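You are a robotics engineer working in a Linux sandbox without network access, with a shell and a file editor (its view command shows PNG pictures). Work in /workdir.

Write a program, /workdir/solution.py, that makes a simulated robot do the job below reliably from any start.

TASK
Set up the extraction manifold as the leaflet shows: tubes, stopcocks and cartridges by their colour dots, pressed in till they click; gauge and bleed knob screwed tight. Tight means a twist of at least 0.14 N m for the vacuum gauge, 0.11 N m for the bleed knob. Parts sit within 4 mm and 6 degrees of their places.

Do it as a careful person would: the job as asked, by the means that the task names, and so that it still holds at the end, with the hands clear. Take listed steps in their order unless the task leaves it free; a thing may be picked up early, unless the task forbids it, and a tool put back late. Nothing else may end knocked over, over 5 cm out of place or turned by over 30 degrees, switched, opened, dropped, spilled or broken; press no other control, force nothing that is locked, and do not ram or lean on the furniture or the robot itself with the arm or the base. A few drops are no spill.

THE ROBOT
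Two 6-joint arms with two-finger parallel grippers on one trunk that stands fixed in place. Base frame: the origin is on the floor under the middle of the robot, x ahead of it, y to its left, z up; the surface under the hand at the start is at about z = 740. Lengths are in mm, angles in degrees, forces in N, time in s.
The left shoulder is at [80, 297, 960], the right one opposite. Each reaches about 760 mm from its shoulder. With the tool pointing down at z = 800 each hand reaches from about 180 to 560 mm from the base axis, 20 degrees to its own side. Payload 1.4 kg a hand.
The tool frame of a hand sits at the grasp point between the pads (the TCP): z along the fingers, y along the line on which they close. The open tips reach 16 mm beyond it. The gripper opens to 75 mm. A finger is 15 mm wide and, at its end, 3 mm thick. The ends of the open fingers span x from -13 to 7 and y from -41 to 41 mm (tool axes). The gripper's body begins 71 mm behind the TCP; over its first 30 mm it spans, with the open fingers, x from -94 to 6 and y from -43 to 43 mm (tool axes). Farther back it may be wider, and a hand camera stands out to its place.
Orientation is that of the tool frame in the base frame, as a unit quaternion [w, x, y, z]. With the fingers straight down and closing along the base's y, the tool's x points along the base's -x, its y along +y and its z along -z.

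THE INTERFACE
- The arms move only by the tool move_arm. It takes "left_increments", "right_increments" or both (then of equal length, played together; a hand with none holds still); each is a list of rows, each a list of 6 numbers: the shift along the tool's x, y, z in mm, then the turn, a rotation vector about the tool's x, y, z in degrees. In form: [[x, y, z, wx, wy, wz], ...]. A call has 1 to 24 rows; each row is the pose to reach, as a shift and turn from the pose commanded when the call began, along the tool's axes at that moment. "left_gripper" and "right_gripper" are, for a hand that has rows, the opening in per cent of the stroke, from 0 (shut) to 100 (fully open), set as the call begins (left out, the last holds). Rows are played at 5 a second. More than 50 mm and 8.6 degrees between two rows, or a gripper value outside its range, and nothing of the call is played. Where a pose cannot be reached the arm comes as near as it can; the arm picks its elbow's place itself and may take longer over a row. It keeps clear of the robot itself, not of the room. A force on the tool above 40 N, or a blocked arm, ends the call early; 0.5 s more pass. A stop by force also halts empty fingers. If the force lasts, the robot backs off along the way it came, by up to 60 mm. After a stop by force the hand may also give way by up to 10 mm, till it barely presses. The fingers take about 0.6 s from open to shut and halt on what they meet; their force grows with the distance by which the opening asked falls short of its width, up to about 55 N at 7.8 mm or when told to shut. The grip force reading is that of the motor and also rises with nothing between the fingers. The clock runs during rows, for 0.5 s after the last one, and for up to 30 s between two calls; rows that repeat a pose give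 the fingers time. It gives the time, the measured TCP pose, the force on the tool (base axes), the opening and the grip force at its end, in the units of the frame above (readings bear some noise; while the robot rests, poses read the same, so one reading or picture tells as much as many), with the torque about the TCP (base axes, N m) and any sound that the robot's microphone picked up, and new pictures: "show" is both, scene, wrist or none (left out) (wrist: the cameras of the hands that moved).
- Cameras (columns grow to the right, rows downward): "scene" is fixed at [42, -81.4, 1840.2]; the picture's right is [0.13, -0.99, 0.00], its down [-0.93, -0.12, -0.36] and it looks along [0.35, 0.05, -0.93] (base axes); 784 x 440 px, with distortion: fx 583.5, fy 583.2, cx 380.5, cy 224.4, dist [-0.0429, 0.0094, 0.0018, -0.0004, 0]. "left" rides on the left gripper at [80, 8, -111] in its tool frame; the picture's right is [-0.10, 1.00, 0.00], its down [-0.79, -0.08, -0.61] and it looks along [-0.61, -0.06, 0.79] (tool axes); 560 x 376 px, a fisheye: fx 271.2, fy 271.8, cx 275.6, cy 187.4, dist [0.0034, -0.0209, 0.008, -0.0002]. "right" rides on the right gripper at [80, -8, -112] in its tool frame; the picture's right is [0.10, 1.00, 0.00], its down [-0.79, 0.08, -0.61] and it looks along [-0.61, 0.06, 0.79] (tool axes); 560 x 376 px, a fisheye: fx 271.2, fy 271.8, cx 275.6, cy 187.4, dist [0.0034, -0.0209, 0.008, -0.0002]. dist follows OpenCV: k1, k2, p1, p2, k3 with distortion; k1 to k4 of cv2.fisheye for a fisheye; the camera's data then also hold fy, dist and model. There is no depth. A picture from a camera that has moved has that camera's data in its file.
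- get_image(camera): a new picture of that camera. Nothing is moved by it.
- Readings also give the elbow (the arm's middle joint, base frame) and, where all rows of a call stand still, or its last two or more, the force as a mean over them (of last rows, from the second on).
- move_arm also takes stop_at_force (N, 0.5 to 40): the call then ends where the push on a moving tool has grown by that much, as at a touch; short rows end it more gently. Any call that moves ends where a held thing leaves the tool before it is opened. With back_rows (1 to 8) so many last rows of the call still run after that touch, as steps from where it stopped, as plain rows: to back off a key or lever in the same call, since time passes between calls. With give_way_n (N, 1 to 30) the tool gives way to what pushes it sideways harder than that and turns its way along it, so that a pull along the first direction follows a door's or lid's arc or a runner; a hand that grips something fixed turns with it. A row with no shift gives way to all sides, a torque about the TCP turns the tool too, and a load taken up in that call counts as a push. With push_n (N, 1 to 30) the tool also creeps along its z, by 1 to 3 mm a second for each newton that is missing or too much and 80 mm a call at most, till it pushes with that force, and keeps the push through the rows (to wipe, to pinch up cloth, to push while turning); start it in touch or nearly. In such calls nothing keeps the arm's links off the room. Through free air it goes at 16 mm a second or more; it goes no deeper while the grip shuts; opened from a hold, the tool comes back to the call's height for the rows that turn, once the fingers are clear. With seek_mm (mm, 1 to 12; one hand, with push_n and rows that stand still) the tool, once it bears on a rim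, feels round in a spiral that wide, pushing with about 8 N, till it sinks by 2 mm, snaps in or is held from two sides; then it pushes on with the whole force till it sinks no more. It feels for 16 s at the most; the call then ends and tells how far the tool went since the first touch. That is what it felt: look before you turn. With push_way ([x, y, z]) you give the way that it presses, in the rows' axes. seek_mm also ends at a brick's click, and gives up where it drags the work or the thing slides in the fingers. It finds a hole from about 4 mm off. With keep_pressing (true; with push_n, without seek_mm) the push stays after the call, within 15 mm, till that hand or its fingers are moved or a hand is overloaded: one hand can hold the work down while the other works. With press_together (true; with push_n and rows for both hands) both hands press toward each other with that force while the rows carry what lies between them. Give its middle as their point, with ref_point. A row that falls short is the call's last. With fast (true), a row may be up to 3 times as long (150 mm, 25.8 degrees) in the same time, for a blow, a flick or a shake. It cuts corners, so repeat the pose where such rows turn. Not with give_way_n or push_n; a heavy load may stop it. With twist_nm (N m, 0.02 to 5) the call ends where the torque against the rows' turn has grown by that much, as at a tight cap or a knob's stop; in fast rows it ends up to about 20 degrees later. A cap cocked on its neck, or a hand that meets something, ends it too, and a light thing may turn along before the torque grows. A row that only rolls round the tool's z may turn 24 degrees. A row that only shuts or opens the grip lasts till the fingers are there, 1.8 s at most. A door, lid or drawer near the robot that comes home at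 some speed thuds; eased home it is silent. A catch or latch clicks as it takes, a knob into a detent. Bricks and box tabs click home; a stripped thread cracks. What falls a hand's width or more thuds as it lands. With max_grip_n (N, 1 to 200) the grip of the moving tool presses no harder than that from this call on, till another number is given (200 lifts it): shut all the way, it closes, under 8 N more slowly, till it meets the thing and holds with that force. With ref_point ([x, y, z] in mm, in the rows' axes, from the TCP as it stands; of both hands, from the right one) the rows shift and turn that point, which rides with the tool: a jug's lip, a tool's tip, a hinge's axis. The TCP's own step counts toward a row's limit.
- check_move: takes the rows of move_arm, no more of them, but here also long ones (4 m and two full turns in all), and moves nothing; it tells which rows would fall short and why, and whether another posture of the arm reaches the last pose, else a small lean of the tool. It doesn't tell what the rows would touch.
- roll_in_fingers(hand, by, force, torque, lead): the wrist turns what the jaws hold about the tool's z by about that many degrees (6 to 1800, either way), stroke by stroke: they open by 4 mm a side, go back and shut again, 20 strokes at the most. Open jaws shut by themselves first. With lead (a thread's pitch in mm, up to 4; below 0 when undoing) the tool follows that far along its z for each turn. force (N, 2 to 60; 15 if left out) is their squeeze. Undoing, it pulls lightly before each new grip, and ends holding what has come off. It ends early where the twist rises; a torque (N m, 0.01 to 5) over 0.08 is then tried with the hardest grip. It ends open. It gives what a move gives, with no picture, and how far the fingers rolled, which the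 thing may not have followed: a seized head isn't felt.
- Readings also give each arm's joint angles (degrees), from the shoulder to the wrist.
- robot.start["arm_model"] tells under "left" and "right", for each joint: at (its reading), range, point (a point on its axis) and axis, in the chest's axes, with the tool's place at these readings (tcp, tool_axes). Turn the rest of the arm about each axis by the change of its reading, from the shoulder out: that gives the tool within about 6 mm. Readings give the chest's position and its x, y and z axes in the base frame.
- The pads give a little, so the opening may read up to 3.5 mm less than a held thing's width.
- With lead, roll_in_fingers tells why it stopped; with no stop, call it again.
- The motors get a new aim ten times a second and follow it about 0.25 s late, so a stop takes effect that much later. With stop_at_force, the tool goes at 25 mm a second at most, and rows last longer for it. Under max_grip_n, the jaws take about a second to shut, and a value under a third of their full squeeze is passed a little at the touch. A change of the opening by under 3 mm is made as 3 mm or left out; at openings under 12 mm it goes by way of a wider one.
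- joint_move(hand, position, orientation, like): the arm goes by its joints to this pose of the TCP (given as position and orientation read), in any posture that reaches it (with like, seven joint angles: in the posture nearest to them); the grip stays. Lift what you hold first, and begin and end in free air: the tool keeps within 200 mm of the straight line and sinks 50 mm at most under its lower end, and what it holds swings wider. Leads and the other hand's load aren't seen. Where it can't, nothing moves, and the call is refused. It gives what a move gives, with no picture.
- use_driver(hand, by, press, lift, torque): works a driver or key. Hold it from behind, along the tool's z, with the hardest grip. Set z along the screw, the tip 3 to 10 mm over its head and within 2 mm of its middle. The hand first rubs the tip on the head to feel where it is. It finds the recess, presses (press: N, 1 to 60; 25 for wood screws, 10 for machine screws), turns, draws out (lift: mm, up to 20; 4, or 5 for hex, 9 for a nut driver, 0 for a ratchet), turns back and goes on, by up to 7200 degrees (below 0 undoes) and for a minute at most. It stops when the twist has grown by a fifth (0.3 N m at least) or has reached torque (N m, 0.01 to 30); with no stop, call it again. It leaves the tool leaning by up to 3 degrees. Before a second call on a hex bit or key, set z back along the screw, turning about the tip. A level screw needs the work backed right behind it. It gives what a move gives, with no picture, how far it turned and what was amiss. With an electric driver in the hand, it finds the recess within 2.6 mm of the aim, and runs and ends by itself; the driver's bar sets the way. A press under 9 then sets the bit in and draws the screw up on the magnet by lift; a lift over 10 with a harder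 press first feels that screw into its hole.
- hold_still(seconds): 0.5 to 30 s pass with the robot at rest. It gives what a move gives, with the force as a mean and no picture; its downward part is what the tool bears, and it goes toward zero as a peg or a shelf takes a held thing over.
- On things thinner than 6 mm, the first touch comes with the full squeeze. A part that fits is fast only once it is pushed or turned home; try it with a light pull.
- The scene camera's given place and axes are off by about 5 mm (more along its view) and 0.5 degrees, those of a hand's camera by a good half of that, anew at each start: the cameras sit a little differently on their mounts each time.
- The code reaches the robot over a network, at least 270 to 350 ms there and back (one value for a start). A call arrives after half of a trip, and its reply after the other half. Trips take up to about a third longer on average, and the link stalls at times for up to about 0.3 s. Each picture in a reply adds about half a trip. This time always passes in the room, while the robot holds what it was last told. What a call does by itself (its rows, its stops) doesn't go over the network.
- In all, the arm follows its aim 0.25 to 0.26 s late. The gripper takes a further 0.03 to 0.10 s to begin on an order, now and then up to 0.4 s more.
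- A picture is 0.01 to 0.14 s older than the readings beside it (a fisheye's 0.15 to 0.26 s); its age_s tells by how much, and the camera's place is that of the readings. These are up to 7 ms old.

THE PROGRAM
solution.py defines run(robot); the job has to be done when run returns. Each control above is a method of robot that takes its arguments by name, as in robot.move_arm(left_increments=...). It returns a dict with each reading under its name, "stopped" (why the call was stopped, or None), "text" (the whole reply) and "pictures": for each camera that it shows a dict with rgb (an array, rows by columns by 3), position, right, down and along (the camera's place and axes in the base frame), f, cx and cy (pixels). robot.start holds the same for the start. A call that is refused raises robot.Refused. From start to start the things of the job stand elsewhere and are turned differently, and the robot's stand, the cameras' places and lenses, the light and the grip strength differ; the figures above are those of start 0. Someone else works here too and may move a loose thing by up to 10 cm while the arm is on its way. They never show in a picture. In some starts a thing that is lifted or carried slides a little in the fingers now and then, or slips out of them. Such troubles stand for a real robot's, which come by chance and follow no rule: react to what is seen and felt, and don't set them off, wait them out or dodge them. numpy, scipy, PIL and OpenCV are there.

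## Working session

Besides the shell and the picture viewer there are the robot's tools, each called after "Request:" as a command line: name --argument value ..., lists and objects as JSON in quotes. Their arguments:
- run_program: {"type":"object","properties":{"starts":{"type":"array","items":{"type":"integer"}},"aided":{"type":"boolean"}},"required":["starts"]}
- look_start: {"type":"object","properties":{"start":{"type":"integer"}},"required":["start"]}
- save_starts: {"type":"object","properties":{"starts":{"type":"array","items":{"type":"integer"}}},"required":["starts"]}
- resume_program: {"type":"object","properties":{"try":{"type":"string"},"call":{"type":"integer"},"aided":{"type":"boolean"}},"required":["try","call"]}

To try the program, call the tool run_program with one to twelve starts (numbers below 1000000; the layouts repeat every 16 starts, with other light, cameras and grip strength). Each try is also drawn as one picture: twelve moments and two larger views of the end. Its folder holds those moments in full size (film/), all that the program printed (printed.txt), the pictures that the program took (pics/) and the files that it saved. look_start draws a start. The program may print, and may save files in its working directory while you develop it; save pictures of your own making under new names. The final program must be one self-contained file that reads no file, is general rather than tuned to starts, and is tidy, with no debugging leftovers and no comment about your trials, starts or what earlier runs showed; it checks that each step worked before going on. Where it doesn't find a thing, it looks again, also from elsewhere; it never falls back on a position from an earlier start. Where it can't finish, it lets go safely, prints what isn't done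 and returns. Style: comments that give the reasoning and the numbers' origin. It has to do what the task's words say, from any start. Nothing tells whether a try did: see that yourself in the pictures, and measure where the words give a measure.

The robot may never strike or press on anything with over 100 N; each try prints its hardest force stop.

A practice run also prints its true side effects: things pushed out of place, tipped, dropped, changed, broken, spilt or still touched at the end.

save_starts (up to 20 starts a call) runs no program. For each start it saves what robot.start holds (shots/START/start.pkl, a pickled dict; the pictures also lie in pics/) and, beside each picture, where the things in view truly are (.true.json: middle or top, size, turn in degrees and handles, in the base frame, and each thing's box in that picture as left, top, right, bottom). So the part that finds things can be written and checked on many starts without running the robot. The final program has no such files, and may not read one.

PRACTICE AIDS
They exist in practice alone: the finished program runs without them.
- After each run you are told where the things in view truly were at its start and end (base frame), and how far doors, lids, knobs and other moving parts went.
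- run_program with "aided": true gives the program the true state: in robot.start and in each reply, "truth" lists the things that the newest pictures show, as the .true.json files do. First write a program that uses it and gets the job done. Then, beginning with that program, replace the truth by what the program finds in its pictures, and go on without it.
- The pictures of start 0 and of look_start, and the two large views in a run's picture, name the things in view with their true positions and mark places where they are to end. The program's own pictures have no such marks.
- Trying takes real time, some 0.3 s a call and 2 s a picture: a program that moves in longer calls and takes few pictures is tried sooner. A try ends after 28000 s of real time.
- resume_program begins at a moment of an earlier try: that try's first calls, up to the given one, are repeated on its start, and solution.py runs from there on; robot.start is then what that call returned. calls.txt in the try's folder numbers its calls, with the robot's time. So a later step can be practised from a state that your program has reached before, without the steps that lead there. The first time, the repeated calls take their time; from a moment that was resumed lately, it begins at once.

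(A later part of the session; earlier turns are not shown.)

```bash
cd /workdir; cat src/i_hands.py
```

```text
# ---------------------------------------------------------------- taking and placing

# Where to try next if a part misses its hole: across and along the closing line. Across comes
# first, as only that way can a part have shifted between the pads.
ASIDE = ((0, 0), (0, 0), (1.5, 0), (-1.5, 0), (0, 1.5), (0, -1.5), (3, 0), (-3, 0), (4.5, 0), (-4.5, 0))


class Handler(Scout):
    """Takes things and puts them down, each time aiming from a picture taken just before."""

    def lower(self, arm, T, step):
        """Go down to a pose or till something bears; friction can fake a light touch, so it is tried twice."""
        for force in (6, 11):
            if arm.line(T, step, stop_at_force=force) or arm.place()[2, 3] < T[2, 3] + 6.5:
                return

    def approach(self, arm, site, frame_, opening):
        """Bring the open fingers round a thing."""
        thing = site.thing

        def at(height):
            return raised(thing.pose @ frame_, height)

        self.travel(arm, at(site.hover(frame_)), opening)
        self.confirm(arm, thing)
        if max(apart(site.at, thing.pose)) > 6:
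            raise Trouble(f'the {thing.name} is not quite where it seemed')
        if site.hover(frame_) > 36:
            arm.line(at(site.hover(frame_) - 9), 4)
        arm.line(at(18), 6)
        if thing.seat is None:
            self.confirm(arm, thing)
        self.lower(arm, at(0), 4)
        if apart(arm.place(), at(0))[0] > 7:
            thing.astray = thing.seat is None
            raise Trouble(f'the fingers do not get round the {thing.name}')

    def seize(self, arm, site, number):
        thing, table = site.thing, site.table
        frame_, width, span = table.frame[number], table.width[number], table.span[number]
        opening = site.opening(arm.hand, frame_, span)
        self.approach(arm, site, frame_, opening)
        # The pads bring a thing into the middle and square it to themselves; the rest of a miss stays.
        miss = to_row(inverse(arm.place()) @ thing.pose @ frame_) * (1, 0, 1, 0, 1, 0)
        arm.grip(0, max_grip_n=200)
        if not width - PAD_GIVE < arm.gap < span + 2.5:
            thing.astray = thing.seat is None or arm.gap < width
            arm.grip(opening)
            raise Trouble(f'the fingers missed the {thing.name}')
        if thing is self.world.lid:
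            frame_ = table.frame[table.key == table.key[number]][0]
        arm.take(thing, from_row(miss) @ inverse(frame_), width, span)

    def put(self, arm, site):
        """Set the held thing into a site and let go of it."""
        thing, planned, spin = arm.load, None, None

        def at(height):
            return raised(site.place() @ spin @ inverse(arm.hold), height)

        for across, along in ASIDE:
            # A thing that has slid far in the fingers needs another pose of the hand.
            for _ in range(2):
                if planned is None or max(apart(planned, arm.hold)) > 6:
                    planned, (cost, spin) = arm.hold, site.spin_for(arm.hand, arm.hold, arm.span)
                    if np.isinf(cost):
                        raise Trouble(f'the {thing.name} lies badly in the hand')
                    self.travel(arm, at(site.lift))
                    if site.seat is self.world.tray or site.twist:
                        self.confirm(arm, site.seat)
                    else:
                        self.match(arm.view())
            arm.line(at(site.depth + 12), 3.5)
            self.match(arm.view())
            closing = unit(at(0)[:3, 1] * (1, 1, 0))
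            aside = across * np.cross(closing, EZ) + along * closing
            aim = pose(aside) @ at(0)
            # Near full stretch a small turn of the tool is a large one of the elbow, which overshoots.
            if site.seat is self.world.lid and apart(aim, arm.place())[1] < 2.5:
                aim = pose(aside - self.offset(arm, site)) @ arm.place()
            # Short steps use up the joints' friction before the part meets the rim.
            for height in (5.5, 3, 2.5, 2):
                arm.line(raised(aim, site.depth + height), 2, stop_at_force=8)
                if height < 4 and np.hypot(*(self.offset(arm, site) - aside)[:2]) < 0.6:
                    break
            if site.seat is self.world.lid:
                arm.line(raised(aim, site.depth - 4), 1.5)
                seated = self.click_home(arm, site)
            else:
                self.lower(arm, raised(aim, 0 if site.slide else -4), 2 if site.depth < 30 else 4.5)
                seated = self.offset(arm, site)[2] < max(3.5, site.depth / 6)
            if seated and (not site.twist or self.start_thread(arm, site)):
                self.release(arm, site, spun(2, -site.twist) @ spin)
                return
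            rise = site.depth + 14 - self.offset(arm, site)[2]
            if rise < 2:
                raise Trouble(f'something is in the way of the {thing.name}')
            arm.line(raised(arm.place(), rise), 5, trust=0)
        raise Trouble(f'the {thing.name} does not go in')

    def offset(self, arm, site):
        """How far the foot of the thing in the hand is from its place."""
        return (arm.place() @ arm.hold - site.place())[:3, 3]

    def start_thread(self, arm, site):
        """Press a valve part into its hole and turn it a little. True if it then holds against a light pull."""
        arm.press(8)
        arm.relax()
        turned = arm.place() @ arm.hold @ spun(2, -site.twist) @ inverse(arm.hold)
        arm.line(raised(turned, -0.5), 12, trust=0)
        arm.line(raised(turned, 9), 1.5, trust=0, stop_at_force=7)
        return (arm.place() - turned)[2, 3] < 4.5 and arm.line(turned, 2, trust=0)

    def click_home(self, arm, site):
        """Press a part into its socket till it snaps. False if it has missed the socket.

        One that is in but does not snap stays there: pulling it out would lift the lid.
        """
        part, rim = arm.load, site.depth - 2.5
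        # The fits take up to 25 N, and friction in the joints eats some 6 N of what is asked.
        for most in (32, 41):
            # A cartridge is tight from the start; the other parts drop most of the way.
            part.done = arm.press(most, np.inf if part.kind == 'cartridge' else site.place()[2, 3] + rim)
            offset = self.offset(arm, site)
            if part.done or np.hypot(*offset[:2]) > 4.5 or not -4 < offset[2] < rim:
                return part.done
        return True

    def release(self, arm, site, spin):
        thing = arm.load
        frame_ = spin @ inverse(arm.hold)
        arm.relax()
        if site.seat is None:
            site.local = pose(self.offset(arm, site) * (1, 1, 0)) @ site.local
        arm.load = thing.holder = None
        self.settle(thing, site, spin)
        arm.grip(site.opening(arm.hand, frame_, arm.span))
        arm.line(raised(arm.place(), site.hover(frame_)))

    def set_down(self, arm):
        """Get rid of a held thing where it can be taken anew: in a free hole, or else on the bench."""
        thing = arm.load
        for find in (free_holes, free_spots):
            sites = find(self.world, thing)
            costs = [site.spin_for(arm.hand, arm.hold, arm.span)[0] for site in sites]
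            for k in np.argsort(costs)[:2]:
                if arm.load and np.isfinite(costs[k]):
                    with contextlib.suppress(Trouble):
                        self.put(arm, sites[k])
        if arm.load:
            self.let_go(arm)

    def let_go(self, arm):
        """Lower a held thing, leaning as it does, onto the most open spot in reach."""
        thing, room, now = arm.load, bench_room(self.world, arm.load), pose(axes=arm.place()[:3, :3])
        points = skin(thing.solids(now @ arm.hold))[:, :3]
        height = BENCH + 30 - min(points[:, 2].min(), -12)
        spots = [spun(2, swing, shoulder(arm.hand) * (1, 1, 0)) @ spun(2, yaw, (radius, 0, height))
                 for swing in range(-72, 73, 8) for radius in (280, 350, 420) for yaw in range(0, 360, 20)]
        spot = min(spots, key=lambda T: strain(posture(arm.hand, T @ now)) + 600 / max(room(apply(T, points)).min(), 1))
        self.travel(arm, spot @ now)
        self.lower(arm, raised(spot @ now, -36), 3)
        arm.relax()
        arm.lose()
        arm.grip(STROKE)
        arm.withdraw()

    def fetch(self, site):
        """Get a small thing out of an awkward place with any pinch, and put it where it can be taken properly."""
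        hand, frame_, opening = rough_grip(site)
        arm, thing = self.arms[hand], site.thing
        self.approach(arm, site, frame_, opening)
        arm.grip(0, max_grip_n=25)
        if arm.gap < 3:
            thing.astray = True
            arm.grip(opening)
            raise Trouble(f'the fingers missed the {thing.name}')
        # It may still turn between the pads, so only nearly shut fingers mean that it is lost.
        arm.take(thing, inverse(frame_), PAD_GIVE + 3, opening)
        arm.withdraw()
        self.let_go(arm)

    def drag(self, site):
        """Pull the lid along the bench toward where it can be lifted."""
        pull = best_drag(self.world, site)
        if pull is None:
            raise Impasse('the lid is out of reach')
        hand, frame_, hook, shift = pull
        arm, opening = self.arms[hand], 60 if hook else 32
        self.approach(arm, site, frame_, opening)
        if not hook:
            arm.grip(0, max_grip_n=30)
        # The soft wrist is set against the lid's friction of about 2 N, and a hook is kept down.
        start, force = arm.place(), 2 * unit(shift) - 1.0 * hook * EZ
        count = int(np.linalg.norm(shift) / 7) + 1
        arm.follow([straining(hand, pose(shift * k / count) @ start, force * min(1, k / 3), 16 * EZ)
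                    for k in range(1, count + 1)], 0, stop_at_force=18)
        arm.relax()
        self.world.put(site.thing, pose((arm.place() - start)[:3, 3] * (1, 1, 0)) @ site.thing.pose)
        site.thing.astray = True
        arm.grip(opening)
        arm.withdraw()

    def recover(self, thing, sites):
        """Get back to empty hands and a known place for the thing."""
        for arm in self.arms.values():
            arm.withdraw()
            if arm.load:
                self.set_down(arm)
        self.catch_up()
        if thing.astray:
            self.relocate(thing, sites)

    def bring(self, thing, goals):
        """Carry a thing to one of the sites that `goals` gives, with as many stops and new tries as it needs."""
        sites, reason = goals(), 'it takes too many stops'
        for _ in range(10):
            try:
                self.recover(thing, sites)
                local = thing.pose if thing.seat is None else inverse(thing.seat.pose) @ thing.pose
                start, ends = Site(self.world, thing, thing.seat, local, thing.depth), goals()
                if not ends:
                    return
                leg = route(self.world, start, ends)
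                if leg:
                    hand, number, end = leg
                    arm, sites = self.arms[hand], [start, end]
                    self.seize(arm, start, number)
                    arm.line(raised(arm.place(), start.lift))
                    self.put(arm, end)
                    if end in ends:
                        return
                    # A stopcock that was held by the very tips may have turned, so it is looked at again.
                    thing.astray = thing.kind == 'stopcock' and not start.table.firm[number]
                elif thing is self.world.lid and start.own.high[:, 2].max() < BENCH + LID_TOP + 5:
                    self.drag(start)
                elif thing.kind in RESTS and thing.seat is None:
                    self.fetch(start)
                else:
                    raise Impasse(f'no hand can bring the {thing.name} to its place')
            except Impasse:
                raise
            except Trouble as trouble:
                reason = trouble
                self.world.mishaps += [arm.place() for arm in self.arms.values()]
        raise Impasse(f'gave up on the {thing.name}: {reason}')
```

```bash
cd /workdir; cat src/j_job.py
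```

```text
# ---------------------------------------------------------------- the job

# Valve parts: how deep they drop before the thread takes, how deep they end, the pitch, and a
# grip that slips at about 0.35 N m. So the fingers act as a torque wrench, at twice what is asked.
THREADS = {'gauge': (4.5, 8.5, 1.25, 24), 'knob': (0, 6.5, 1.1, 26)}
# The twist that counts as tight, over what the joints' friction takes: 0.14 N m and three times the
# noise of a mean of two readings.
TIGHT = 0.195


class Job(Handler):
    """The steps of the leaflet."""

    def __init__(self, robot):
        super().__init__(robot)
        self.reasons = {}

    def fit(self, thing, seat, place, depth, slides=(0,)):
        def goals():
            there = thing.seat is seat and not thing.astray and apart(thing.pose, seat.pose @ pose(place))[0] < 10
            return [] if there else [Site(self.world, thing, seat, pose(place), depth, slide) for slide in slides]

        self.bring(thing, goals)

    def fit_valve(self, thing):
        depth = THREADS[thing.kind][0]
        self.fit(thing, self.world.tank, (*VALVE_HOLES[thing.kind], BLOCK_TOP - depth), depth)
        self.screw(thing)

    def screw(self, thing):
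        """Turn a valve part clockwise, stroke by stroke, till the fingers slip on it."""
        world, (first, last, pitch, squeeze) = self.world, THREADS[thing.kind]
        hole = pose((*VALVE_HOLES[thing.kind], BLOCK_TOP))
        hand, frame_, angle = best_stroke(Site(world, thing, world.tank, raised(hole, -last)))
        arm, width = self.arms[hand], ROUND_GRIPS[thing.kind][0]
        angles, opening = np.linspace(0, angle, int(angle / 7.5) + 2), width + 2 * SLACK
        site = Site(world, thing, world.tank, raised(hole, -thing.depth))
        thing.pose = site.at

        def at(angle_, depth):
            return world.tank.pose @ raised(hole, -min(depth, last)) @ spun(2, -angle_) @ frame_

        # The arm's error changes along the stroke, so its far end gets a picture too.
        self.travel(arm, at(angle, thing.depth - site.hover(frame_)), opening)
        self.match(arm.view())
        self.approach(arm, site, frame_, opening)
        twists, length = [0.0] * 3, round(360 * (last - first) / pitch)
        for turned in range(round(360 * (thing.depth - first) / pitch), length + 4 * 360, angle):
            # In the first turn the hand runs ahead of the thread, which presses the part into it.
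            depth, lead = first + pitch * turned / 360, pitch / 360 + (turned < 360) / angle
            arm.follow([at(a, depth + lead * a) for a in angles[1:]], 0.5, True, opening=0, max_grip_n=squeeze)
            twists.append(arm.torque[2])
            if abs(arm.gap - width) > PAD_GIVE:
                arm.relax()
                arm.grip(opening)
                world.mishaps.append(arm.place())
                thing.astray = turned < 360
                raise Trouble(f'the fingers slipped off the {thing.name}')
            arm.follow([at(a, depth + pitch * angle / 360) for a in angles[-2::-1]], 0, True, opening=opening)
            # No stroke more than needed: at about 0.5 N m the tank begins to turn on the bench.
            thing.done = np.mean(twists[-2:]) > np.clip(np.median(twists), 0, 0.08) + TIGHT
            if turned >= 360:
                thing.depth = last if thing.done else min(depth, last)
                thing.pose = world.tank.pose @ raised(hole, -thing.depth)
            if thing.done:
                arm.withdraw()
                self.belief.loosen(world.tank, (1.5, 1.5, 0, 0, 0, 1))
                self.confirm(arm, thing)
                return
            # Past the thread's length, a weak twist means that the fingers slip too soon.
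            if turned > length + 180:
                squeeze = min(1.1 * squeeze, 45)
        raise Impasse(f'the {thing.name} does not get tight')

    def fit_into_tank(self, thing, height):
        """The rack and the lid: a picture has to show them in place."""
        tank = self.world.tank
        self.fit(thing, tank, (0, 0, height), TANK_RIM - height)
        arm = min(self.arms.values(), key=lambda some: apart(some.place(), tank.pose)[0])
        for skip in range(3):
            if thing in self.match(self.look_at(apply(tank.pose, (0, 0, 140)), skip) if skip else arm.view())[1]:
                if max(apart(thing.pose, raised(tank.pose, height))) < 4:
                    thing.done = True
                    return
        raise Trouble(f'the {thing.name} does not sit right')

    def fit_tube(self, tube):
        """Where the tank's rim is in the hand's way, a tube slides the last bit down its hole."""
        self.fit(tube, self.world.rack, (PORTS[tube.colour], 0, 4), RACK_TOP - 4, (0, 12, 20, 30))
        tube.done = True

    def stand_up(self, part):
        """A lying part goes into the tray first, while the lid is not yet in the way."""
        with contextlib.suppress(Trouble):
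            self.bring(part, lambda: [] if part.seat else free_holes(self.world, part))

    def fit_on_lid(self, part):
        """Stopcocks and the plug go 7 mm into the lid, cartridges 8 mm into the stopcocks."""
        lid, x = self.world.lid, PORTS[part.colour or 'grey']
        height, depth = (LID_TOP + 20, 8) if part.kind == 'cartridge' else (LID_TOP - 7, 7)
        if part.kind == 'cartridge' and not any(t.kind == 'stopcock' and t.colour == part.colour for t in self.world.riders(lid)):
            raise Impasse(f'the {part.name} has no stopcock to go on')
        if part.seat is lid and not part.astray:
            self.press_again(part)
        else:
            self.fit(part, lid, (x, 0, height), depth)
        if not part.done:
            raise Trouble(f'the {part.name} was not heard to click')

    def press_again(self, part):
        """Press a part that stands in its socket, with the grip that suits that place best."""
        site = Site(self.world, part, part.seat, inverse(part.seat.pose) @ part.pose, part.depth)
        cost, hand, number = transfer(site, site)
        if np.isinf(cost):
            raise Impasse(f'no hand gets at the {part.name}')
        arm, frame_ = self.arms[hand], site.table.frame[number]
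        self.seize(arm, site, number)
        self.click_home(arm, site)
        self.release(arm, site, frame_ @ arm.hold)

    def attempt(self, step, things):
        """Do a step for each of the things; one that fails is tried again after the others."""
        for _ in range(3):
            for thing in things:
                if not thing.done:
                    try:
                        step(thing)
                    except Trouble as trouble:
                        self.reasons[thing] = trouble
        return all(thing.done for thing in things)

    def assemble(self):
        world = self.world
        # From the far port to the near one, so that nothing is carried over parts that stand already.
        tubes, cartridges, stopcocks = (sorted(world.parts[kind], key=lambda t: -PORTS[t.colour]) for kind in TRAY_ROWS)
        self.attempt(self.fit_valve, [world.gauge, world.knob])
        if self.attempt(lambda rack: self.fit_into_tank(rack, TANK_FLOOR), [world.rack]) and self.attempt(self.fit_tube, tubes):
            for cartridge in cartridges:
                self.stand_up(cartridge)
            if self.attempt(lambda lid: self.fit_into_tank(lid, LID_HEIGHT), [world.lid]):
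                self.attempt(self.fit_on_lid, [world.plug] + stopcocks)
                self.attempt(self.fit_on_lid, cartridges)

    def finish(self):
        """Empty hands, out of the way, and a word on what is left."""
        for arm in self.arms.values():
            with contextlib.suppress(Trouble):
                arm.withdraw()
                if arm.load:
                    self.set_down(arm)
                self.travel(arm, PARKED)
        world = self.world
        for thing in world.things:
            if not thing.done and thing not in (world.tank, world.tray, world.stand, world.leaflet):
                print(f'Not done: the {thing.name} ({self.reasons.get(thing, "an earlier step failed")}).')


def run(robot):
    job = Job(robot)
    try:
        job.survey()
        job.assemble()
    except Exception as trouble:
        # Whatever has gone wrong, the hands are still to be emptied and the rest is to be reported.
        print(f'Stopped: {trouble}.')
    job.finish()
```

```bash
cd /workdir; cat src/g_belief.py src/e_world.py
```

```text
# ---------------------------------------------------------------- where the hands truly are

class Belief:
    """A Kalman filter over the errors of the arms' readings and of the things' places.

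    An arm's error is a row in its tool frame, and the sum of many small causes. The mean and the
    spread of each are those that pictures of fixed things showed.
    """
    CAUSES = np.array(
        # A part that holds only near the posture of the last picture.
        [(0, 0.6)] * 3 + [(0, 0.08)] * 3
        # Offsets of the joints.
        + [(0, 0.8), (0, 0.4), (0, 0.4), (0, 2.3), (0, 1.6), (0, 2.0)]
        # The hand's weight bends the shoulder and two joints of the wrist, and takes up the play of these two.
        + [(0.14, 0.06), (0.35, 0.2), (0.35, 0.4), (0.13, 0.1), (0.13, 0.1)]
        # The shoulder sits a little off and leans back, and each link sits a little off on the one before.
        + [(0, 4), (0, 4), (-2.2, 4), (0, 0.2), (-0.97, 0.45), (0, 0.1)] + ([(0, 0.7)] * 3 + [(0, 0.11)] * 3) * 7)
    MASS_CENTRE = np.array([-OFFSET, 0, -130])

    def __init__(self, world):
        self.world = world
        self.anchors = dict.fromkeys(HANDS, np.zeros(6))
        sizes = [len(self.CAUSES)] * 2 + [6] * len(world.things)
        ends = np.cumsum(sizes)
        self.slots = {key: np.arange(end - size, end) for key, size, end in zip([*HANDS, *world.things], sizes, ends)}
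        self.mean, self.covariance = np.zeros(ends[-1]), np.eye(ends[-1])
        for hand in HANDS:
            self.mean[self.slots[hand]] = np.divide(*self.CAUSES.T)

    def nearness(self, hand, joints):
        return np.exp(-0.5 * (np.linalg.norm(joints - self.anchors[hand]) / 30) ** 2)

    def terms(self, hand, joints):
        """What each cause, at the size of its spread, does to the tool at these joints."""
        frames, slopes = links(hand, joints), joint_slopes(hand, joints)
        down = -frames[6][2, :3]
        weight = np.r_[np.degrees(down), np.cross(self.MASS_CENTRE, down)] @ slopes / 100
        columns = [np.eye(6) * self.nearness(hand, joints), slopes, (slopes * weight)[:, [1, 3, 4]],
                   (slopes * np.tanh(10 * weight))[:, 3:5]]
        for T in inverse(frames[6]) @ np.array([pose(shoulder(hand))] + frames):
            axes = T[:3, :3]
            columns.append(np.block([[axes, np.radians(np.cross(T[:3, 3], axes.T)).T], [0 * axes, axes]]))
        return np.hstack(columns) * self.CAUSES[:, 1]

    def error(self, hand, joints):
        return from_row(self.terms(hand, joints) @ self.mean[self.slots[hand]])

    def spread(self, key, joints=None):
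        """The spread of a thing's row, or of a hand's at these joints."""
        terms = np.eye(6) if joints is None else self.terms(key, joints)
        return np.sqrt(np.diag(terms @ self.covariance[np.ix_(self.slots[key], self.slots[key])] @ terms.T))

    def loosen(self, key, spread, kept=1.0):
        """Add doubt to a thing's place, or to the local part of a hand's; keep a share of the old."""
        slot = self.slots[key][:6]
        self.mean[slot] *= kept
        self.covariance[slot] *= kept
        self.covariance[:, slot] *= kept
        self.covariance[slot, slot] += np.square(spread)

    def arrive(self, hand, joints):
        """Move the local part to a new posture; friction renews a little of it even in the same."""
        kept = 0.8 * self.nearness(hand, joints)
        self.loosen(hand, np.sqrt(1 - kept ** 2), kept)
        self.anchors[hand] = joints

    def learn(self, hand, joints, fit, seen):
        """Take in what a fit says about the hand and the things seen, each with its number in it."""
        numbers = [0, *seen.values()]
        cells = np.concatenate([6 * k + np.arange(6) for k in numbers])
        spreads = np.concatenate([fit.spreads[k] for k in numbers])
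        # Taking the fit's own prior out again leaves what the picture alone has told.
        certainty = np.linalg.inv(fit.covariance[np.ix_(cells, cells)])
        pull, certainty = certainty @ fit.rows.ravel()[cells], certainty - np.eye(len(cells))
        terms = np.zeros((len(cells), len(self.mean)))
        terms[:6, self.slots[hand]] = self.terms(hand, joints)
        for row, thing in enumerate(seen, 1):
            terms[6 * row + np.arange(6), self.slots[thing]] = 1
        terms /= spreads[:, None]
        cross = self.covariance @ terms.T
        gain = cross @ np.linalg.inv(np.eye(len(cells)) + certainty @ terms @ cross)
        self.mean += gain @ pull
        self.covariance -= gain @ certainty @ cross.T
        self.covariance = (self.covariance + self.covariance.T) / 2
        for thing in self.world.placed():
            if thing.seat is None:
                self.world.put(thing, nudged(thing.pose, self.mean[self.slots[thing]] * (1, 1, 1, 1, 1, not thing.is_round())))
            self.mean[self.slots[thing]] = 0


class View:
    """A hand's picture with the readings that belong to it."""

    def __init__(self, arm, data):
        self.arm, self.data, self.gap = arm, data, arm.gap
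        arm.sense(Picture(data).place @ inverse(arm.given_mount))
        self.read, self.joints = arm.trailing(arm.lag) @ arm.read, arm.joints
        self.load, self.hold = arm.load, arm.hold

    @functools.lru_cache(maxsize=2)
    def picture(self):
        picture, view = Picture(self.data), inverse(self.arm.mount)
        for front, side in itertools.product((False, True), (1, -1)):
            finger = (FINGER + (0, self.gap / 2, 0))[(FINGER[:, 0] > 7) | (not front)] * (1, side, 1)
            for part in (finger[finger[:, 2] > -31], finger[finger[:, 2] < -29]):
                picture.hide(apply(view, part), front)
        picture.hide(apply(view, BODY), True)
        return picture

    def tool(self):
        return self.read @ self.arm.belief.error(self.arm.hand, self.joints)

    def camera(self):
        return self.tool() @ self.arm.mount


class Arm:
    """One arm, moved by true poses: what the belief knows of its error is allowed for."""

    def __init__(self, robot, hand, belief):
        self.robot, self.hand, self.belief = robot, hand, belief
        self.load = self.hold = self.grasp = self.width = self.span = None
        self.refuge, self.heard, self.joints, self.lag = 0.0, '', np.zeros(6), 0.0
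        self.note(robot.start)
        self.aim = self.read
        self.mount = self.given_mount = inverse(self.read) @ Picture(robot.start['pictures'][hand]).place

    def sense(self, read):
        """Take in a reading of the pose. No weight loads the first joint, so the arm trails its motor by its play."""
        joints = posture(self.hand, read)
        self.read, self.joints, self.lag = read, joints, np.clip(self.lag + joints[0] - self.joints[0], -PLAY, PLAY)

    def trailing(self, lag):
        return spun(2, -SIDE[self.hand] * lag, shoulder(self.hand)) @ pose(-shoulder(self.hand))

    def note(self, reply):
        quaternion = np.roll(reply[self.hand + '_orientation'], -1)
        self.sense(pose(reply[self.hand + '_position'], Rotation.from_quat(quaternion).as_matrix()))
        self.gap = reply[self.hand + '_finger_gap']
        self.force = np.array(reply[self.hand + '_wrist_force'])
        self.torque = np.array(reply[self.hand + '_ft_torque'])
        self.stopped, self.text = reply.get('stopped'), reply.get('text', '')
        self.heard += self.text.partition('heard')[2]

    def place(self):
        return self.trailing(self.lag) @ self.read @ self.belief.error(self.hand, self.joints)

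    def view(self):
        return View(self, self.robot.get_image(camera=self.hand)['pictures'][self.hand])

    def calibrate(self, views):
        """Find the camera's place on the hand from the open fingers, the one sharp thing in a mean."""
        picture = Picture({**views[0].data, 'rgb': np.mean([view.data['rgb'] for view in views], 0)})
        fit = Fit(picture, pose(), self.given_mount, [0] * 6)
        if fit.add(finger_outline(), pose(), [2.5, 2.5, 3, 0.3, 0.3, 0.3], held=True):
            self.mount = inverse(fit.view(1))

    def play(self, rows, opening=None, **options):
        """One call of move_arm; False if it was stopped. `aim` keeps count of the commanded pose."""
        if opening is not None:
            options[self.hand + '_gripper'] = float(np.clip(100 * opening / STROKE, 0, 100))
        try:
            self.note(self.robot.move_arm(**{self.hand + '_increments': np.round(rows, 3).tolist()}, **options))
        except self.robot.Refused as refusal:
            raise Trouble(f'a move was refused: {refusal}') from refusal
        short = 'out of reach' in self.text
        if short or self.stopped and 'stop_at_force' not in options:
            self.aim = self.read
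        else:
            # A touch leaves the aim on the rows' line, as far as the tool got.
            way, got = rows[-1][:3], to_row(inverse(self.aim) @ self.read)[:3]
            self.aim = self.aim @ from_row(rows[-1] * (np.clip(way @ got / (way @ way + 1e-6), 0, 1) if self.stopped else 1))
        if self.load and self.gap < self.width - PAD_GIVE:
            raise Trouble(f'the {self.lose().name} slipped out')
        if short:
            raise Trouble(f'the {self.hand} arm falls short')
        return not self.stopped

    def follow(self, poses, trust=1.0, wait=False, **options):
        """Go through true poses; False if stopped.

        Friction leaves the hand about 1 mm behind its aim. Going on the same way the lag stays, so
        the rows count from the reading (trust 1); going to and fro they count from the aim (0).
        """
        self.aim = self.aim @ from_row(trust * to_row(inverse(self.aim) @ self.read))
        for first in range(0, len(poses), 23):
            # A first row that stands still lasts until the fingers are there.
            joints, lag, last = self.joints - self.lag * np.eye(6)[0], self.lag, np.zeros(6)
            rows = [last] * (wait and not first)
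            for T in poses[first:first + 23]:
                swing = joints[0]
                for _ in range(2):
                    joints = np.clip(posture(self.hand, T @ inverse(self.belief.error(self.hand, joints))), *RANGES.T)
                # To swing the arm at all, its motor first has to cross the play.
                lag = np.clip(lag + 4 * (joints[0] - swing), -PLAY, PLAY)
                step = to_row(inverse(self.aim @ from_row(last)) @ self.trailing(-lag) @ links(self.hand, joints)[6])
                last = to_row(from_row(last) @ from_row(within_a_row(step)))
                rows.append(last)
            if not self.play(rows, **options):
                return False
        return True

    def line(self, T, step=8.0, **options):
        start = self.place()
        row = to_row(inverse(start) @ T)
        count = int(max(np.linalg.norm(row[:3]), 3 * np.linalg.norm(row[3:])) / step) + 1
        return self.follow([start @ from_row(row * (k + 1) / count) for k in range(count)], **options)

    def swing(self, end, **options):
        """A straight move of the joints that starts and ends softly."""
        start = posture(self.hand, self.place())
        length, angle = sweep(self.hand, start, end)
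        count = int(max(length / 26, angle / 5)) + 3
        shares = (1 - np.cos(np.pi * np.arange(1, count + 1) / count)) / 2
        if not self.follow([links(self.hand, start + (end - start) * share)[6] for share in shares], 0.4, **options):
            raise Trouble(f'the {self.hand} arm was stopped on its way')

    def grip(self, opening, **options):
        self.play(np.zeros((1, 6)), opening, **options)

    def relax(self):
        """Take off what the hand still presses with."""
        if apart(self.aim, self.read)[0] > 2:
            self.follow([self.place()] * int(apart(self.aim, self.read)[1] / 8 + 1), 0)

    def bear(self, force):
        """One step toward pushing the held thing straight down with a force; False if it was stopped.

        The wrist is far softer than the shoulder, so a plain move down would lever the thing sideways.
        Instead each joint makes up most of what its torque lacks for an upright force at the thing's foot.
        """
        back, joints = self.read[:3, :3].T, posture(self.hand, self.aim)
        wanted = force * back @ EZ
        lack = np.r_[back @ self.force - wanted, 1000 * back @ self.torque - np.cross(self.hold[:3, 3], wanted)]
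        joints = np.clip(joints + 0.8 * stretch(self.hand, self.joints, lack), *RANGES.T)
        # An aim 120 mm or 25 degrees from the hand counts as a blocked arm, and the robot drops it.
        excess = max(1, *np.divide(apart(self.read, links(self.hand, joints)[6]), (114, 23.5)))
        joints = self.joints + (joints - self.joints) / excess
        return self.play([within_a_row(to_row(inverse(self.aim) @ links(self.hand, joints)[6]))] * 2)

    def press(self, most, rim=np.inf):
        """Press the held thing down, harder by steps and one more after it has snapped, and ease off. True if it has.

        It is given up on if three light pushes have not got its foot below the height `rim`.
        """
        start, self.heard = (self.place() @ self.hold)[:3, 3], ''
        for force in range(8, most + 1, 3):
            snapped, stopped = 'snap' in self.heard, not self.bear(force)
            # The links bend, so the readings sink by 0.3 to 0.8 mm a newton; more means that it has slid off.
            foot = (self.place() @ self.hold)[:3, 3]
            slid = np.hypot(*(foot - start)[:2]) > 7 + 0.35 * force or start[2] - foot[2] > 10 + 0.8 * force
            if snapped or stopped or slid or force > 11 and foot[2] + 0.3 * self.force[2] > rim:
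                break
        for _ in range(6):
            if self.force[2] > 3:
                self.bear(max(self.force[2] - 14, -2))
        return 'snap' in self.heard

    def take(self, thing, hold, width, span):
        """Note that a thing is in the hand: its pose there, its width between the pads and at its widest."""
        self.load, self.hold, self.grasp, self.width, self.span = thing, hold, hold, width, span
        thing.holder, thing.seat, thing.vouched = self, None, False

    def lose(self):
        """Note that the held thing is no longer in the hand."""
        thing, self.load = self.load, None
        thing.pose, thing.holder, thing.astray = self.place() @ self.hold, None, True
        return thing

    def withdraw(self):
        """Straight up to the height at which the last travel ended, which is in free air."""
        rise, self.refuge = self.refuge - self.place()[2, 3], 0.0
        if rise > 5:
            self.relax()
            self.line(raised(self.place(), rise))
# ---------------------------------------------------------------- the bench

# Where things of this job can lie: within the arms' reach, short of the next bench's kit.
AREA = ((160, 900), (-740, 680))
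# The bench top, and the robot's plate, mast and arm columns out to where check_move refuses a pose.
FURNITURE = [block((0, 1500), (-1500, 1500), (BENCH - 200, BENCH - 1)), block((-150, 174), (-424, 424), (790, 855)),
             block((-150, 40), (-70, 70), (855, 1600))] + [rod(71, 855, 1010, *shoulder(hand)[:2]) for hand in HANDS]


class World:
    """All things, where they are believed to be."""

    def __init__(self):
        for kind in ('tank', 'rack', 'lid', 'leaflet', 'tray', 'stand', 'gauge', 'knob', 'plug'):
            setattr(self, kind, Thing(kind))
        self.parts = {kind: [Thing(kind) for _ in COLOURS] for kind in TRAY_ROWS}
        self.things = [self.tank, self.rack, self.lid, self.leaflet, self.tray, self.stand, self.gauge,
                       self.knob, self.plug] + sum(self.parts.values(), [])
        self.stocked = False
        self.borders, self.mishaps = None, []

    def placed(self, without=()):
        """Things with a known place; one that fell from a hand has none."""
        return [t for t in self.things if t.pose is not None and t.holder is None and t not in without
                and not (t.astray and t.pose[2, 3] > BENCH + 30)]

    def riders(self, thing):
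        return [t for t in self.things if t.seat is thing]

    def put(self, thing, T):
        """Give a thing a new pose; what stands in it goes along."""
        for rider in self.riders(thing) if thing.pose is not None else ():
            rider.pose = T @ inverse(thing.pose) @ rider.pose
        thing.pose = T

    def obstacles(self, without=(), more=()):
        return Solids(FURNITURE + [s for t in self.placed(without) for s in t.solids()] + list(more))

    def fallen(self):
        """The solids of things that fell from a hand, as high as they can have landed."""
        return [s for t in self.things if t.astray for s in t.solids(raised(t.pose, min(0, BENCH + TANK_RIM - t.pose[2, 3])))]

    def ground(self, area, thing):
        """Points on which a thing may rest: the bench, and for one that fell also the large things."""
        points = np.stack(np.meshgrid(*[np.arange(*span, 4.0) for span in area], BENCH), -1).reshape(-1, 3)
        if thing.astray:
            large = [t for t in self.placed([thing, self.leaflet]) if t.kind not in RESTS]
            points[:, 2] = Solids([s for t in large for s in t.solids(clear=False)]).top(points)
        return points

    def sunk(self, thing):
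        """How far a thing reaches down into the tank."""
        points = apply(inverse(self.tank.pose), skin(thing.solids())[:, :3])
        return np.max(TANK_RIM - points[(np.abs(points[:, :2]) < (111, 38)).all(1), 2], initial=0)

    def bad_luck(self, poses):
        """A cost for tool poses like those in which something went wrong, so that a new try differs."""
        return sum(4 * (np.linalg.norm((poses - T)[..., :3, 3], axis=-1) < 50)
                   * (np.linalg.norm((poses - T)[..., :3, :3], axis=(-2, -1)) < 0.5) for T in self.mishaps)

    def mark_borders(self):
        solids = Solids([s for t in self.placed() for s in t.solids()])
        self.borders = solids.low.min(0)[:2], solids.high.max(0)[:2]

    def screens(self, without=(), more=()):
        return Solids(FURNITURE[1:] + [s for t in self.placed(without) for s in t.solids(clear=False)] + list(more))

    def edges(self, thing, without=()):
        """A thing's own edges, with those of the parts in it where these stand in plain view."""
        if thing is self.tray and not self.riders(thing):
            filled = [moved(pose((x, y, z)), Thing(kind).edges) for kind, (y, z, _) in TRAY_ROWS.items()
                      for x in TRAY_X[:5]]
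            return np.vstack([thing.edges] + [edges[edges[:, 2] > 45] for edges in filled] * (not self.stocked))
        if thing.kind in ('stopcock', 'plug'):
            return np.vstack([luer_outline(), thing.edges[thing.edges[:, TINT].max(1) > 0]])
        riders = [r for r in self.riders(thing) if r not in without and thing in (self.tray, self.lid)]
        return np.vstack([thing.edges] + [moved(inverse(thing.pose) @ r.pose, r.edges) for r in riders])
```

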